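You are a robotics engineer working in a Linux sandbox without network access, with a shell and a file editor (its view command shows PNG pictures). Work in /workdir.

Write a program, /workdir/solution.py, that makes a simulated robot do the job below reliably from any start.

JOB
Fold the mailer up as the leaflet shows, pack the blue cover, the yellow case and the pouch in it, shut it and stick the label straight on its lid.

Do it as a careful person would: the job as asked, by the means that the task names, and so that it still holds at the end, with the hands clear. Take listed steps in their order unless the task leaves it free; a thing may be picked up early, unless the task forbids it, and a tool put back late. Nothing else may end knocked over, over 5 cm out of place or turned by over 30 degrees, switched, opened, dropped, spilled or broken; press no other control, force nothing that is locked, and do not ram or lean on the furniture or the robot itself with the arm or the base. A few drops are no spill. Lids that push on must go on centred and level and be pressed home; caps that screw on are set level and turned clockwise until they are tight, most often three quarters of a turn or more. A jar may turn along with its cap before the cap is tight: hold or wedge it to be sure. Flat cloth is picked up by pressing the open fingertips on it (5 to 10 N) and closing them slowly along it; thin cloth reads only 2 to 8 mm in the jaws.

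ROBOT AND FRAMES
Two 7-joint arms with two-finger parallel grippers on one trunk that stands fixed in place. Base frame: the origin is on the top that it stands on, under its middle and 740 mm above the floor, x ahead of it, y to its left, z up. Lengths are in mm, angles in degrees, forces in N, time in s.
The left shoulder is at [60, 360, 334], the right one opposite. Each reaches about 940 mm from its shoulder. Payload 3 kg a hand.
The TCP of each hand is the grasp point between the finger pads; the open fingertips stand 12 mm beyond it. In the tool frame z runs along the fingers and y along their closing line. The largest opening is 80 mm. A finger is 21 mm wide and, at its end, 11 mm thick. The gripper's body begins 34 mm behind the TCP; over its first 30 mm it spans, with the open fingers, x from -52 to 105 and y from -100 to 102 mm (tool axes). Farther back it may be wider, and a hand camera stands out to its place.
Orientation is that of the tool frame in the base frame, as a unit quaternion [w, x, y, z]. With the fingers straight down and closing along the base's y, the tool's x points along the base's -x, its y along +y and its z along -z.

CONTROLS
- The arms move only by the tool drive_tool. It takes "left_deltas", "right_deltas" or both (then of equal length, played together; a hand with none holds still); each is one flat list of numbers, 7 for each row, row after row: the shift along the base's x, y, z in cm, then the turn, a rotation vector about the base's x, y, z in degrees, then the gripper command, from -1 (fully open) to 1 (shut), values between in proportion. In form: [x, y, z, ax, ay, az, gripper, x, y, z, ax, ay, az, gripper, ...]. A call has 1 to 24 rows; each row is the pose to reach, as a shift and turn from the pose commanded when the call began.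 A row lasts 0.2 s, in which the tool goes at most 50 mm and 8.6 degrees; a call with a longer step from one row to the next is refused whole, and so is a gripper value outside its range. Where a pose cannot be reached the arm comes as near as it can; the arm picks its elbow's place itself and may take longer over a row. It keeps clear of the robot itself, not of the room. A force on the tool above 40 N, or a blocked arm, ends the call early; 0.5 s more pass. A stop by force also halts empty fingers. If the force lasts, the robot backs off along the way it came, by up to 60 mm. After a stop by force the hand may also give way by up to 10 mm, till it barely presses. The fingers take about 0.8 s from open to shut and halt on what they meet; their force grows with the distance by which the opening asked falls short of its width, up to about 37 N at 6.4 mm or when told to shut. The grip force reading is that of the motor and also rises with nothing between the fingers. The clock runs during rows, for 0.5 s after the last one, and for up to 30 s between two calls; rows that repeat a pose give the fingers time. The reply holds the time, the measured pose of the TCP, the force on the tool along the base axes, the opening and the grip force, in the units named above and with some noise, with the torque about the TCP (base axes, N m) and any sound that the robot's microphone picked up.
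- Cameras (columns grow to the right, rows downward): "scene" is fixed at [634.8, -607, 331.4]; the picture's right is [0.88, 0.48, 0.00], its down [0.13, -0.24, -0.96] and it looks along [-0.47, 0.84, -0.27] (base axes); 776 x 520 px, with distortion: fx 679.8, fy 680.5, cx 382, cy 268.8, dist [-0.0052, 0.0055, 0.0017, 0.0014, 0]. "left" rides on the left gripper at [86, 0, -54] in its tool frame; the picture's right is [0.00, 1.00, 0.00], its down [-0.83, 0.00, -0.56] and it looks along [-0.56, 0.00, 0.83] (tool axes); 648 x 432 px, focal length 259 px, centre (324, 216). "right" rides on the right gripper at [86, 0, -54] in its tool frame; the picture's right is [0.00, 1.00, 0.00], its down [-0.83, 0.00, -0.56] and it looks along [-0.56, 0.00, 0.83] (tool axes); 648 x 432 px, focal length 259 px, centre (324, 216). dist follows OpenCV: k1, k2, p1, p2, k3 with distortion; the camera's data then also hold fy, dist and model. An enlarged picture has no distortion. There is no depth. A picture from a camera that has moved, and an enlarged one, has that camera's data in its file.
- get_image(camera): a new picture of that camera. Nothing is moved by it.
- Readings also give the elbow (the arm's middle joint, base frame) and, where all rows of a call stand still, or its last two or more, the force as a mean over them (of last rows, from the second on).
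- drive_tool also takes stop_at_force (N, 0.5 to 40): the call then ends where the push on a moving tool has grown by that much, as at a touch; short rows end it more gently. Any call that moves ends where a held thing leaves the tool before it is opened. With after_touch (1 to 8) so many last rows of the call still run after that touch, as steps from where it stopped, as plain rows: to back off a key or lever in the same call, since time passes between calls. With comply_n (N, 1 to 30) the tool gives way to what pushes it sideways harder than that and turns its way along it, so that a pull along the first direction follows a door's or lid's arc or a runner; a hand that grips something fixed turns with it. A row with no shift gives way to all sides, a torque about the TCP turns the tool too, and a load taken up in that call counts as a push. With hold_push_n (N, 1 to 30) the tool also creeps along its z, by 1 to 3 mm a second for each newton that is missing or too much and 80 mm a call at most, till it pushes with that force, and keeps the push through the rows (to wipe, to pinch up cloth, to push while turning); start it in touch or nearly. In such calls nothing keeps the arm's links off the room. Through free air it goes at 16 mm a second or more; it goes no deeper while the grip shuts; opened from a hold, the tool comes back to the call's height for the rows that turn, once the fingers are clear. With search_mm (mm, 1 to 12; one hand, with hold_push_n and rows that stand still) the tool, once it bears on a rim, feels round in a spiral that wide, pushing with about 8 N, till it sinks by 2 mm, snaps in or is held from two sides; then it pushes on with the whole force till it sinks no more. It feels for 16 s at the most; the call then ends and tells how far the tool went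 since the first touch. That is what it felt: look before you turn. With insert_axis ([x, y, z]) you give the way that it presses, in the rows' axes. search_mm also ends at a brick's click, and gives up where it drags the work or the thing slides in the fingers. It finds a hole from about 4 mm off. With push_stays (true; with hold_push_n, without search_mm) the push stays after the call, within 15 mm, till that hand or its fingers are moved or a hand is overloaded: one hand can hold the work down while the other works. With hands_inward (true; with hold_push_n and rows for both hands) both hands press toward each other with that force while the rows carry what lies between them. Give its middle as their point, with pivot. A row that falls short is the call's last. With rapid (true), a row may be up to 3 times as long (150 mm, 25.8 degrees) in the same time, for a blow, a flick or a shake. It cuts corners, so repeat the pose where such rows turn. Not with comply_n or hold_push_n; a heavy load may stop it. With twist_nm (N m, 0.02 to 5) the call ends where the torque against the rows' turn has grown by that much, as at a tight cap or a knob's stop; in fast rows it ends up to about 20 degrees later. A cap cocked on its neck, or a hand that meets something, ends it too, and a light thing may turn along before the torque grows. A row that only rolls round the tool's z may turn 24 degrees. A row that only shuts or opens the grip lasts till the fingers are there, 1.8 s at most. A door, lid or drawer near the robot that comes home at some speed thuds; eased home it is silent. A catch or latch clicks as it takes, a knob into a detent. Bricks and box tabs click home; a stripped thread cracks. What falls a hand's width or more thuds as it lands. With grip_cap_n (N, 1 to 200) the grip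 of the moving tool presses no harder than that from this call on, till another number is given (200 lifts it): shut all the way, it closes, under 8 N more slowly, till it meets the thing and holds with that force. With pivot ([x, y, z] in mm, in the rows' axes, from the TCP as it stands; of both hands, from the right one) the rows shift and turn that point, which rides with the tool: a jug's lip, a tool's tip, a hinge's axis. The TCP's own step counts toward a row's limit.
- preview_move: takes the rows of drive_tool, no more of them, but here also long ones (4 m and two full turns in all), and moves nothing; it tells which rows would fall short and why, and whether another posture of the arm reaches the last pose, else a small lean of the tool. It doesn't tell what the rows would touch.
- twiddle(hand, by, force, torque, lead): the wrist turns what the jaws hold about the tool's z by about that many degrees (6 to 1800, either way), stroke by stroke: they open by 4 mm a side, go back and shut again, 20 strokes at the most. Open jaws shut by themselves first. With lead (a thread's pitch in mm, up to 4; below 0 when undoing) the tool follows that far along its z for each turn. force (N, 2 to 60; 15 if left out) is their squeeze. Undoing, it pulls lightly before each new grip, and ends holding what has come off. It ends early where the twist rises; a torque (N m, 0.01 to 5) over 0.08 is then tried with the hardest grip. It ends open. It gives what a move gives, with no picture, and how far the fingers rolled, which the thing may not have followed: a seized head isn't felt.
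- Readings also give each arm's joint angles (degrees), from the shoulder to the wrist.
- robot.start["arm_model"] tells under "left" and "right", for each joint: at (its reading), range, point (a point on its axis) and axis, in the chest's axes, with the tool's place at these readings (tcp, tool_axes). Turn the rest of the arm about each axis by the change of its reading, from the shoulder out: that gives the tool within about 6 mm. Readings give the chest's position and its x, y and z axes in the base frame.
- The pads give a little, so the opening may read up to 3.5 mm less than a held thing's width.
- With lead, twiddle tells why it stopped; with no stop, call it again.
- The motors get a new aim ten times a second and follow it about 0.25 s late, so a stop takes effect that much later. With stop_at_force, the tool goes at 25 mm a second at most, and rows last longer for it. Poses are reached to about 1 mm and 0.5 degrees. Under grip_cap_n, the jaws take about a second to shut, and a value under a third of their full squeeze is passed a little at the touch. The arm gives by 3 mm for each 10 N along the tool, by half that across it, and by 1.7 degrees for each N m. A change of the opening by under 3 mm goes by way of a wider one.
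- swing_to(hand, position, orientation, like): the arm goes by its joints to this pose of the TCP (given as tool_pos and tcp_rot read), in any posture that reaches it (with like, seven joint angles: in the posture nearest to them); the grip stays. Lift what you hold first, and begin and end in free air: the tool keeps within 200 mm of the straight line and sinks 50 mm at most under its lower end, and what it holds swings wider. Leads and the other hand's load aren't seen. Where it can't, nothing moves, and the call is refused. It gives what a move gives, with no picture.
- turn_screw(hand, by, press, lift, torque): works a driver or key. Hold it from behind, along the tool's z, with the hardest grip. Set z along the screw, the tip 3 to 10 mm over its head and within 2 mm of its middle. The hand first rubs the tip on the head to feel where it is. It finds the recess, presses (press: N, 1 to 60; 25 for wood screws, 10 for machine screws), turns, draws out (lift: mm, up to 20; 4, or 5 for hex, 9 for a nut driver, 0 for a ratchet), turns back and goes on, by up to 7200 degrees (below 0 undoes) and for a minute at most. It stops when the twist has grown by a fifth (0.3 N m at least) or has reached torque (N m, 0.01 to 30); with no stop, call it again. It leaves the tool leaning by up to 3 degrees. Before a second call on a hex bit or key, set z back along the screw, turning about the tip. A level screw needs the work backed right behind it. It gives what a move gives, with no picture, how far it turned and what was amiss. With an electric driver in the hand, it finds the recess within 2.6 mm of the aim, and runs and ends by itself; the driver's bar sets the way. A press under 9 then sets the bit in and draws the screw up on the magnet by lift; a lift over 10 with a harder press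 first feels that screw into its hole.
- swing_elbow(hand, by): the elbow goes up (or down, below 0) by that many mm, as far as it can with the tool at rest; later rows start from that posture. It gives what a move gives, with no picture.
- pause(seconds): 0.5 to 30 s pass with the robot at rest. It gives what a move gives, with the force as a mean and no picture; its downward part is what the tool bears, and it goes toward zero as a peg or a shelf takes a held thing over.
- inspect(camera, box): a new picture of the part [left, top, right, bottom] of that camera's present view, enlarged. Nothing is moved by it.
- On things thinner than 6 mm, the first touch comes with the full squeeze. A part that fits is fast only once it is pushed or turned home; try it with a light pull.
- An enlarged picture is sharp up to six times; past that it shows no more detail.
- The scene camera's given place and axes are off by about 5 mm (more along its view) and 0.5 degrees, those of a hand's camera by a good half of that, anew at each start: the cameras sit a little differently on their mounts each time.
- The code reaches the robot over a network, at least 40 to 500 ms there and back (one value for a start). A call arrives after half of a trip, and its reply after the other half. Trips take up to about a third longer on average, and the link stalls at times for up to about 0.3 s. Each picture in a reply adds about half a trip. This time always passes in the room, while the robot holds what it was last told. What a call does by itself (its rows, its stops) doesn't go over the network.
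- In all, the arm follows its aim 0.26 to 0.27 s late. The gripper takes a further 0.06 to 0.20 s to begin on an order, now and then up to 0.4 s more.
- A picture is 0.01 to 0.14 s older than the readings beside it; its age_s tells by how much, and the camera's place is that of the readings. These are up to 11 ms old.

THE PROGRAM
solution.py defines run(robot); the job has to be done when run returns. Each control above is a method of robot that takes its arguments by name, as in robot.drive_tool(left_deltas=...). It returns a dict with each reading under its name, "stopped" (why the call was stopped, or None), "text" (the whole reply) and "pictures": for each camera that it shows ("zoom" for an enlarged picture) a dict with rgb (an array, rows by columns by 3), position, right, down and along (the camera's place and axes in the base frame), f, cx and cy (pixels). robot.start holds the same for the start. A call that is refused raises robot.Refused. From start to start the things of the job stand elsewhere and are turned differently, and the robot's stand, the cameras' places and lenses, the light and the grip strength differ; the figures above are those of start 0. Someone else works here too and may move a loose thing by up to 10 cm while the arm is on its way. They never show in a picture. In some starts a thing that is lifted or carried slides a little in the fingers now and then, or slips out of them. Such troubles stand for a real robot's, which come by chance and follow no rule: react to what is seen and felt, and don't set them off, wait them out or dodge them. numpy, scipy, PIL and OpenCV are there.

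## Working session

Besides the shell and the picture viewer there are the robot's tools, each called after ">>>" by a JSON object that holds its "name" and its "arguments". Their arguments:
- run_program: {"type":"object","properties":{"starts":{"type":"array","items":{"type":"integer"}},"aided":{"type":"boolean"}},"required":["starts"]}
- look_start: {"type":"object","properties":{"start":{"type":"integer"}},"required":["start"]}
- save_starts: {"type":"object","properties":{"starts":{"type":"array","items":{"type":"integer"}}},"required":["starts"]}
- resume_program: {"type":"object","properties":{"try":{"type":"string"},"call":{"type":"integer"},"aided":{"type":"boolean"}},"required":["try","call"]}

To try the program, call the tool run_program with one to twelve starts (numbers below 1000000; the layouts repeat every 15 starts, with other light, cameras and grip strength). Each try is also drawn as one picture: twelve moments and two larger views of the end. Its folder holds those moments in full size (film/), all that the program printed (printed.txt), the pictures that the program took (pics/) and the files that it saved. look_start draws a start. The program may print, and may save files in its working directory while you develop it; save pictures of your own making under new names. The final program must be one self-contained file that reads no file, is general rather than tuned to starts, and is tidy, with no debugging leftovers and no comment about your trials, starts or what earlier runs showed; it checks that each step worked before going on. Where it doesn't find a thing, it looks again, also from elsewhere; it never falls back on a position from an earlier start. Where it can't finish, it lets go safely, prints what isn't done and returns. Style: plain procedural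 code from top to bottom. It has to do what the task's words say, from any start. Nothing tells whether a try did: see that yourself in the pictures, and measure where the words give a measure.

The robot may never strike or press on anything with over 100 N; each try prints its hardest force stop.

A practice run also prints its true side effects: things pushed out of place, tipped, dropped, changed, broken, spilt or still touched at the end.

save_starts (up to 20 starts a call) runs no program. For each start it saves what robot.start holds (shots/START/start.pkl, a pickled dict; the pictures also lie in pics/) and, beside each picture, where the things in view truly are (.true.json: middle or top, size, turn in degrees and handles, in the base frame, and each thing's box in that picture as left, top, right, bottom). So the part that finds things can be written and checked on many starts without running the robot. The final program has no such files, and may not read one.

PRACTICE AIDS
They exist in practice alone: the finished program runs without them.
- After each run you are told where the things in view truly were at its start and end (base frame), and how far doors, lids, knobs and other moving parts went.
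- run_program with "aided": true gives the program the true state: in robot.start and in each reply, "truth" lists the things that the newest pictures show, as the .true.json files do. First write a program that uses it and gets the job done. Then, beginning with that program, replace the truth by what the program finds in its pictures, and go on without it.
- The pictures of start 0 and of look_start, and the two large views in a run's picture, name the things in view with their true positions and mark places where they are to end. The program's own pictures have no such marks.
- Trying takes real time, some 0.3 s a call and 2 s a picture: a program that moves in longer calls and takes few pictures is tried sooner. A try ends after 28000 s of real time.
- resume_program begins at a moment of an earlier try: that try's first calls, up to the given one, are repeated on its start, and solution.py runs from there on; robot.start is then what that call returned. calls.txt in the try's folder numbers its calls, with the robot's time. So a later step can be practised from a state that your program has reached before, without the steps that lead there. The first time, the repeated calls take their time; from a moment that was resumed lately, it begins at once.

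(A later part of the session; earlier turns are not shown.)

```bash
cd /workdir; ls; wc -l main.py
```

```text
__pycache__
b.sh
dev
dry.py
l.sh
m.sh
main.py
mont.py
pics
runs
shots
show.sh
solution.py
start0
1303 main.py
```

```bash
cd /workdir; sed -n 1,480p main.py
```

```text
"""Fold a roll-end tuck-top mailer, pack three things in it, shut it and label it.

Lengths are in mm and angles in degrees. The mailer's own axes are X, along its length to its
right side, and Y, from its front wall to its back wall. A side is -1 (left) or 1 (right).
A waypoint is (place, rotation, opening, rows); whatever is left out or None stays as it is.
A step that goes wrong raises RuntimeError and is tried again after a new look.
"""
import cv2
import numpy as np
from numpy.lib.stride_tricks import sliding_window_view
from scipy.ndimage import map_coordinates
from scipy.spatial.transform import Rotation

UP = np.array([0.0, 0.0, 1.0])
SETTLE = (None, None, None, 2)
SIDE = {-1: 'left', 1: 'right'}
HELPER = {-1: 'right', 1: 'left'}
HOLDER = {-1: 'left', 1: 'right'}
SIDE_POSTURE = {-1: [27, 31, 9, 136, 100, 60, 10], 1: [9, 38, -25, 128, 67, 88, 10]}
ROLL_POSTURE = {-1: [-29, 45, 48, 150, -50, 0, -127], 1: [25, 17, -34, 136, 37, 61, -73]}
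ITEMS = {'blue cover': (182, 50), 'yellow case': (150, 50), 'pouch': (84, 42)}
ITEM_HEIGHT = 16
MAIN_CREASES = ('front', 'back', 'lid', 'tuck')
LID_HEIGHT = 64
LABEL_HEIGHT = 75
LABEL_PLACE = (22, 7)

link = {}    # the robot, its last reply, the hand that moved last and the one that holds the mailer
aim = {}     # hand: the place, rotation and opening last asked for
drift = {}   # hand: how far it stands from that place
mount = {}   # (hand, 0 to 5): error of its camera's given place and turn
cast = {}    # hand: its camera's colour cast
room = {}    # the table's edge, the tray, the feeder and the label
box = {}     # the mailer's x, y, yaw and crease angles


# ---------------------------------------------------------------- geometry

def sin(angle):
    return np.sin(np.radians(angle))


def cos(angle):
    return np.cos(np.radians(angle))


def vec(*values):
    return np.array(values, float)


def heading(angle):
    return vec(cos(angle), sin(angle), 0)


def wrapped(angle, period=360):
    return (angle + period / 2) % period - period / 2


def turn(axis, angle):
    return Rotation.from_rotvec(axis * np.radians(angle)).as_matrix()


def tool(fingers, camera):
    """Hand rotation from the way the fingers point and the side that the camera is on."""
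    z = fingers / np.linalg.norm(fingers)
    x = camera - z * (camera @ z)
    x = x / np.linalg.norm(x)
    return np.column_stack([x, np.cross(z, x), z])


def upright(camera_heading):
    return tool(-UP, heading(camera_heading))


def tips(place, rotation, opening=None, rows=None):
    """Waypoint that puts the middle between the fingertips at this place."""
    return place - 12 * rotation[:, 2], rotation, opening, rows


def jaws(opening, rows=3):
    return None, None, opening, rows


def box_axes():
    return vec(box['x'], box['y'], 0), heading(box['yaw']), heading(box['yaw'] + 90)


def slope(angle):
    """Direction that rises by this angle from the mailer's forward direction."""
    return -box_axes()[2] * cos(angle) + UP * sin(angle)


def lid_angle():
    return 180 - box['back'] - box['lid']


def on_lid(angle, reach):
    """Point on the lid's middle line, this far from its hinge, with the lid at this angle."""
    o, _, Y = box_axes()
    return o + 65.6 * Y + 64.7 * UP + reach * slope(angle)


def mirrored(half):
    return half + [(-x, y) for x, y in half[::-1]]


def blank_panels():
    """name: (parent, outward direction, distance of the crease, outline in the flat blank)."""
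    panels = {
        'base': (None, (0, 1), 0, mirrored([(108, -59), (108, 59)])),
        'front': ('base', (0, -1), 59, mirrored([(105, -122), (105, -59)])),
        'back': ('base', (0, 1), 59, mirrored([(105, 59), (105, 122.5)])),
        'lid': ('back', (0, 1), 122.5, mirrored([(98, 122.5), (98, 237)])),
        'tuck': ('lid', (0, 1), 237, mirrored([(93, 237), (93, 272), (90, 283), (82, 291), (71, 294)])),
    }
    ear = [(105, 62), (159.5, 62), (159.5, 103), (136, 118), (105, 120)]
    wing = [(98, 123), (113, 129), (124, 136.5), (136.5, 150), (151, 173), (151, 211), (98, 230)]
    for side, name in SIDE.items():
        for part, parent, crease, outline in [
                ('front ear', 'front', 105, [(x, -y) for x, y in ear]),
                ('back ear', 'back', 105, ear),
                ('wing', 'lid', 98, wing),
                ('wall', 'base', 108, [(108, -60), (171.5, -60), (171.5, 60), (108, 60)]),
                ('rim', name + ' wall', 171.5, [(171.5, -57), (178, -56), (178, 56), (171.5, 57)]),
                ('lining', name + ' rim', 178, [(178, -56), (239, -54), (239, 54), (178, 56)])]:
            panels[name + ' ' + part] = (parent, (side, 0), crease, [(side * x, y) for x, y in outline])
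    return panels


PANELS = blank_panels()


def mailer_slabs(state):
    """The corners of both faces of every panel, for this pose and these crease angles."""
    frames = {None: (turn(UP, state['yaw']), vec(state['x'], state['y'], 1.5))}
    slabs = []
    for name, (parent, outward, crease, outline) in PANELS.items():
        rotation, origin = frames[parent]
        outward = vec(*outward, 0)
        fold = turn(np.cross(outward, UP), state.get(name, 0))
        origin = origin + rotation @ (crease * (outward - fold @ outward))
        rotation = rotation @ fold
        frames[name] = rotation, origin
        middle = origin + np.array(outline, float) @ rotation[:, :2].T
        slabs.append(np.vstack([middle + 1.5 * rotation[:, 2], middle - 1.5 * rotation[:, 2]]))
    return slabs


def gap_to(points, x, y, yaw, length, width):
    """Least distance of the points from a rectangle on the table; below 0 inside it."""
    local = np.abs((points - vec(x, y, 0)) @ turn(UP, yaw))[:, :2] - vec(length, width) / 2
    return (np.linalg.norm(np.maximum(local, 0), axis=1) + np.minimum(local.max(axis=1), 0)).min()


def clear_y(x, y, yaw):
    """The y nearest to the wanted one at which the mailer keeps clear of tray, feeder and trunk."""
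    slabs = mailer_slabs({**box, 'x': x, 'y': y, 'yaw': yaw})
    points = np.vstack([np.linspace(slab, np.roll(slab, 1, axis=0), 8).reshape(-1, 3) for slab in slabs])
    low = points[points[:, 2] < 25]

    def cost(shift):
        offset = vec(0, shift, 0)
        gap = min(gap_to(low + offset, *room['tray'], 220, 240),
                  gap_to(points + offset, *room['feeder'], 120, 118),
                  gap_to(points + offset, 0, 0, 0, 0, 0) - 50)
        return abs(shift) + 10 * max(0, 22 - gap)
    return y + min(range(-90, 91, 3), key=cost)


def near_edge(inside, y, yaw):
    """Mailer pose with its middle this far inside the table's edge."""
    return room['edge'] - inside, y, yaw


# ---------------------------------------------------------------- moving

def expect(condition, complaint):
    if not condition:
        raise RuntimeError(complaint)


def reading(hand, name):
    return link['reply'][hand + '_' + name]


def measured(hand):
    w, x, y, z = reading(hand, 'tcp_rot')
    return vec(*reading(hand, 'tool_pos')), Rotation.from_quat([x, y, z, w]).as_matrix()


def pinching(hand):
    return 1.2 < reading(hand, 'width') < 8


def carrying(hand):
    return aim[hand][2] == 0 and reading(hand, 'width') > 8


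def rows_through(hand, waypoints, speed, spin):
    """Cut waypoints into rows of at most this many mm and degrees."""
    place, rotation, opening = aim[hand]
    rows = []
    for waypoint in waypoints:
        to, facing, width, count = (*waypoint, None, None, None)[:4]
        shift = np.zeros(3) if to is None else to - place
        twist = np.zeros(3) if facing is None else Rotation.from_matrix(facing @ rotation.T).as_rotvec()
        opening = opening if width is None else width
        needed = max(np.linalg.norm(shift) / speed, np.degrees(np.linalg.norm(twist)) / spin)
        count = max(count or 1, int(np.ceil(needed - 1e-6)))
        for part in np.arange(1, count + 1) / count:
            rows.append((place + part * shift, Rotation.from_rotvec(part * twist).as_matrix() @ rotation, opening))
        place, rotation, _ = rows[-1]
    return rows


def as_deltas(hand, rows):
    origin = aim[hand][0] + drift.get(hand, 0)
    return [float(value) for place, rotation, opening in rows
            for value in [*(place - origin) / 10,
                          *Rotation.from_matrix(rotation @ aim[hand][1].T).as_rotvec(degrees=True),
                          np.clip(1 - opening / 40, -1, 1)]]


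def drive(paths, holder=None, **options):
    """Play the rows of one hand or both; tells whether a touch that was asked for ended them."""
    done = 0
    while done < len(next(iter(paths.values()))):
        link['mover'] = list(paths)[-1]
        deltas = {hand + '_deltas': as_deltas(hand, rows[done:done + 24]) for hand, rows in paths.items()}
        reply = link['reply'] = link['robot'].drive_tool(**deltas, **options)
        link['clicks'] += str(reply.get('heard', '')).count('click')
        stopped = reply['stopped'] or ''
        short = 'out of reach' in reply['text']
        for hand, rows in paths.items():
            aim[hand] = rows[done:done + 24][-1]
            error = measured(hand)[0] - aim[hand][0]
            drift.pop(hand, None)
            if stopped or 'hold_push_n' in options:
                aim[hand] = (*measured(hand), aim[hand][2])
            elif not short and np.linalg.norm(reading(hand, 'wrist_force')) < 2.5:
                drift[hand] = np.clip(error * (0.5 if np.linalg.norm(error) < 4 else 0.9), -5, 5)
            elif short and np.linalg.norm(error) > 12:
                raise RuntimeError(f'the {hand} hand cannot reach its place')
        expect(not holder or reading(holder, 'width') > 1.2, f'the {holder} hand lost its grip')
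        if 'left the tool' in stopped:
            done += int(stopped.split('row ')[1].split()[0])
        elif 'as was asked' in stopped:
            return True
        elif stopped:
            raise RuntimeError(stopped)
        else:
            done += 24
    return False


def move(hand, waypoints, speed=40, spin=8, **options):
    return drive({hand: rows_through(hand, waypoints, speed, spin)}, **options)


def shift(hand, offset, speed=40, **options):
    return move(hand, [(aim[hand][0] + offset,)], speed, **options)


def swing(hand, waypoint, posture):
    """Go through free air to a pose, in the arm posture nearest to the given one."""
    place, rotation = waypoint[:2]
    x, y, z, w = Rotation.from_matrix(rotation).as_quat().tolist()
    link['mover'] = hand
    try:
        link['reply'] = link['robot'].swing_to(
            hand=hand, position=place.tolist(), orientation=[w, x, y, z], like=[float(q) for q in posture])
    except link['robot'].Refused:
        move(hand, [(place, rotation)])
        return
    drift.pop(hand, None)
    arrived = np.linalg.norm(measured(hand)[0] - place) < 4
    aim[hand] = (*((place, rotation) if arrived else measured(hand)), aim[hand][2])
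    expect(not link['reply']['stopped'], link['reply']['stopped'])


def reachable(hand, waypoints):
    rows = [(place, rotation, aim[hand][2]) for place, rotation in waypoints]
    return 'fall short' not in link['robot'].preview_move(**{hand + '_deltas': as_deltas(hand, rows)})['text']


def wait(seconds):
    link['reply'] = link['robot'].pause(seconds=seconds)


def touch(hand, direction, distance=15, force=3):
    expect(shift(hand, distance * direction, speed=2, stop_at_force=force), 'nothing was felt where the card should be')


def withdraw(hand, opening=30, distance=60, rise=0):
    """Open the fingers and draw them back along their length."""
    place, rotation, _ = aim[hand]
    back = place - distance * rotation[:, 2]
    if link['holder'] == hand:
        link['holder'] = None
    move(hand, [jaws(opening), (back,), (back + rise * UP,)])


def park(hand):
    """Take a hand up and over the work to its own side."""
    x, y, z = aim[hand][0]
    move(hand, [(vec(x, y, max(z, 290)),), (vec(480, 450 if hand == 'left' else -250, 310),)])
    if hand == 'left':
        swing(hand, (vec(450, 560, 260), upright(120)), [20, 0, 5, 140, 0, 50, 0])
    else:
        swing(hand, (vec(450, -480, 300), upright(200)), [-10, -15, 0, 140, 0, 55, -30])


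# ---------------------------------------------------------------- seeing

def photo(hand):
    """A picture of a hand's camera, with a map from 0 to 1 for each colour that matters."""
    picture = link['robot'].get_image(camera=hand)['pictures'][hand]
    light = np.log(cv2.GaussianBlur(picture['rgb'].astype(np.float32), (0, 0), 0.7) + 6)
    red, yellow = light[..., 0] - light[..., 1], light[..., 1] - light[..., 2]
    if hand not in cast:
        green = (red < 0.06) & (abs(yellow - red - 0.23) < 0.12)
        cast[hand] = np.median(red[green]) + 0.04, np.median(yellow[green]) - 0.16
    red, yellow = red - cast[hand][0], yellow - cast[hand][1]
    maps = {
        'card': np.minimum((0.8 * red + 0.6 * yellow - 0.09) / 0.26, 1.2 - 4 * abs(yellow - 1.75 * red + 0.055)),
        'table': (yellow - 1.3 * red - 0.04) / 0.14,
        'bright': (light.mean(axis=2) - 3.6) / 2,
        'blue cover': (-red - yellow - 0.05) / 0.45,
        'yellow case': (yellow - red - 0.25) / 0.4,
        'pouch': np.minimum((red - yellow - 0.03) / 0.3, (red - 0.1) / 0.15),
    }
    maps = {name: np.clip(values, 0, 1).astype(np.float32) for name, values in maps.items()}
    for name, size in [('bright', 5)] + [(name, 7) for name in ITEMS]:
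        maps[name] = cv2.morphologyEx(maps[name], cv2.MORPH_CLOSE, np.ones((size, size)))
    return {'hand': hand, 'position': vec(*picture['position']), 'f': picture['f'],
            'axes': np.column_stack([picture['right'], picture['down'], picture['along']]),
            'centre': vec(picture['cx'], picture['cy']) - 0.5, **maps}


def project(picture, points, state=None):
    """Pixels of these points, with the camera's mount corrected."""
    errors = {**mount, **(state or {})}
    error = vec(*[errors[picture['hand'], part] for part in range(6)])
    local = ((points - picture['position']) @ picture['axes'] - error[:3]) @ turn(error[3:], 1)
    return picture['centre'] + picture['f'] * local[..., :2] / np.maximum(local[..., 2:], 5)


def sample(image, pixels, outside=0):
    column, row = np.moveaxis(pixels, -1, 0)
    return map_coordinates(image, [row, column], order=1, cval=outside)


def block(state, length, width, height, corner=0):
    """The corners of a block with its middle at x, y, z."""
    outline = mirrored([(length / 2 - corner, -width / 2), (length / 2, corner - width / 2),
                        (length / 2, width / 2 - corner), (length / 2 - corner, width / 2)])
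    corners = np.array([(x, y, z) for x, y in outline for z in (-height / 2, height / 2)])
    rotation = turn(UP, state['yaw']) @ turn(vec(state.get('roll', 0), state.get('tilt', 0), 0), 1)
    return vec(state['x'], state['y'], state['z']) + corners @ rotation.T


def frame_points(length, width, z, step=12):
    """Points round a rectangle."""
    corners = np.array([(-1, -1), (1, -1), (1, 1), (-1, 1), (-1, -1)]) * vec(length, width) / 2
    return np.array([(*point, z) for a, b in zip(corners, corners[1:])
                     for point in np.linspace(a, b, int(np.linalg.norm(b - a) / step) + 1, endpoint=False)])


def search(pictures, pattern, xs, ys, yaws):
    """For each yaw, the best place on a grid for a pattern of (points, colour, weight); best first."""
    places = np.stack(np.meshgrid(xs, ys, [0.0]), axis=-1).reshape(-1, 1, 3)
    found = []
    for yaw in yaws:
        score = np.zeros(len(places))
        for picture in pictures:
            for points, colour, weight in pattern:
                pixels = project(picture, places + points @ turn(UP, yaw).T)
                score += weight * sample(picture[colour], pixels, 0.2).mean(axis=1) / len(pictures)
        x, y, _ = places[score.argmax(), 0]
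        found.append({'score': score.max(), 'x': x, 'y': y, 'yaw': float(yaw)})
    return sorted(found, key=lambda pose: -pose['score'])


def edge_marks(picture, colour, slabs, state, reach, contrast):
    """Spots on the outline of convex slabs, and where across it the colour ends in the picture."""
    image = picture[colour]
    corners = project(picture, np.vstack(slabs), state)
    cover = np.zeros(image.shape, np.uint8)
    spots, first = [], 0
    for slab in slabs:
        hull = first + cv2.convexHull(corners[first:first + len(slab)].astype(np.float32), returnPoints=False).ravel()
        first += len(slab)
        cv2.fillConvexPoly(cover, np.round(corners[hull]).astype(np.int32), 1)
        if ((slab - picture['position']) @ picture['axes'][:, 2]).min() > 5:
            for a, b in zip(hull, np.roll(hull, -1)):
                count = min(int(np.linalg.norm(corners[b] - corners[a]) / 4), 150)
                spots += [(a, b, (index + 0.5) / count) for index in range(count)]
    spots = np.array(spots).reshape(-1, 3)
    a, b, part = spots[:, 0].astype(int), spots[:, 1].astype(int), spots[:, 2:]
    along = corners[b] - corners[a]
    points = corners[a] + part * along
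    normals = along[:, ::-1] * vec(1, -1) / np.linalg.norm(along, axis=1, keepdims=True)
    free = sample(cover, points + 2.5 * normals, 1) + sample(cover, points + 5 * normals, 1) == 0
    a, b, part, points, normals = a[free], b[free], part[free], points[free], normals[free]

    offsets = np.arange(-reach, reach + 0.1, 0.5)
    across = np.arange(-reach - 2.5, reach + 2.6, 0.5)
    profiles = sample(image, points[:, None] + across[:, None] * normals[:, None], np.nan)
    steps = np.nan_to_num(sliding_window_view(profiles, 11, axis=1) @ vec(1, 2, 2, 2, 2, 0, -2, -2, -2, -2, -1) / 9)
    best = np.argmax(steps * (1 - 0.3 * (offsets / reach) ** 2), axis=1)
    rows = np.arange(len(best))
    peak = np.maximum(steps - 0.7 * steps[rows, best, None], 0) * (abs(offsets - offsets[best, None]) <= 2) + 1e-9
    gaps = peak @ offsets / peak.sum(axis=1)
    weights = np.clip(steps[rows, best] / contrast - 1, 0, 1)
    return a, b, part, normals, points + gaps[:, None] * normals, gaps, weights


def fit(pictures, colour, shape, state, spreads, reaches=(12, 8, 5, 3, 3), contrast=0.25):
    """Adjust a state till its shape's outline lies on the colour's edges.

    'match' is the share of the outline that does; 'merit' also grows with its length.
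    """
    keys = list(spreads)
    prior, spread = vec(*[state[key] for key in keys]), vec(*spreads.values())

    def stated(change):
        return {**state, **dict(zip(keys, prior + change * spread))}

    def misses(change):
        trial = stated(change)
        points = np.vstack(shape(trial))
        errors = []
        for picture, (a, b, part, normals, edges, _, _) in zip(pictures, marks):
            corners = project(picture, points, trial)
            errors.append(((corners[a] + part * (corners[b] - corners[a]) - edges) * normals).sum(axis=1))
        return np.concatenate(errors)

    change = np.zeros(len(keys))
    for reach in reaches:
        marks = [edge_marks(picture, colour, shape(stated(change)), stated(change), reach, contrast) for picture in pictures]
        errors = misses(change)
        slopes = np.column_stack([misses(change + 0.01 * unit) - errors for unit in np.eye(len(keys))]) / 0.01
        step = np.zeros(len(keys))
        for _ in range(6):
            trust = 0.15 * np.concatenate([mark[-1] for mark in marks]) / (1 + ((errors + slopes @ step) / (0.3 * reach)) ** 2)
            step = -np.linalg.solve(slopes.T * trust @ slopes + np.eye(len(keys)), slopes.T * trust @ errors + change)
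        change = change + step
    hits = np.concatenate([(abs(gaps) < 2) * weights for *_, gaps, weights in marks])
    return {**stated(change), 'match': hits.sum() / max(len(hits), 20), 'merit': (1.4 * hits - 0.4).sum()}


def best_of(states):
    return max(states, key=lambda state: state['merit'])


def card_pattern():
    """Points spread over the mailer's panels, in its own axes: on card, and never on the bare table."""
    slabs = mailer_slabs({**box, 'x': 0, 'y': 0, 'yaw': 0})
    points = np.vstack([0.6 * slab[:len(slab) // 2] + 0.4 * slab.mean(axis=0) for slab in slabs])
    return [(points, 'card', 1), (points, 'table', -2)]


def find_blank(pictures):
    """Find the flat blank and use it to correct the mounts of both cameras; tells whether it is there."""
    guesses = search(pictures[:2], card_pattern(), range(100, 420, 8), range(40, 460, 8), range(20, 161, 4))
    loose = {'x': 15, 'y': 15, 'yaw': 8}
    state = best_of(fit(pictures, 'card', mailer_slabs, {**box, **guess}, loose) for guess in guesses[:3])
    mounts = {(hand, part): (2, 2, 3.5, 0.25, 0.25, 0.25)[part] for hand, part in mount}
    state = fit(pictures, 'card', mailer_slabs, {**state, **mount}, {**loose, **mounts}, (6, 4, 3, 3))
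    if state['match'] > 0.5:
        mount.update({key: state[key] for key in mount})
        box.update({key: state[key] for key in loose})
    return state['match'] > 0.5


def find_mailer(picture, creases):
    """The mailer's pose and these crease angles: first near what is expected, then all round it."""
    spreads = {name: 12 if name in creases and name in MAIN_CREASES else 1.5
               for name in PANELS if name != 'base' and (box[name] or name in creases)}
    near, loose = {'x': 2.5, 'y': 2.5, 'yaw': 1.2, **spreads}, {'x': 15, 'y': 15, 'yaw': 8, **spreads}
```

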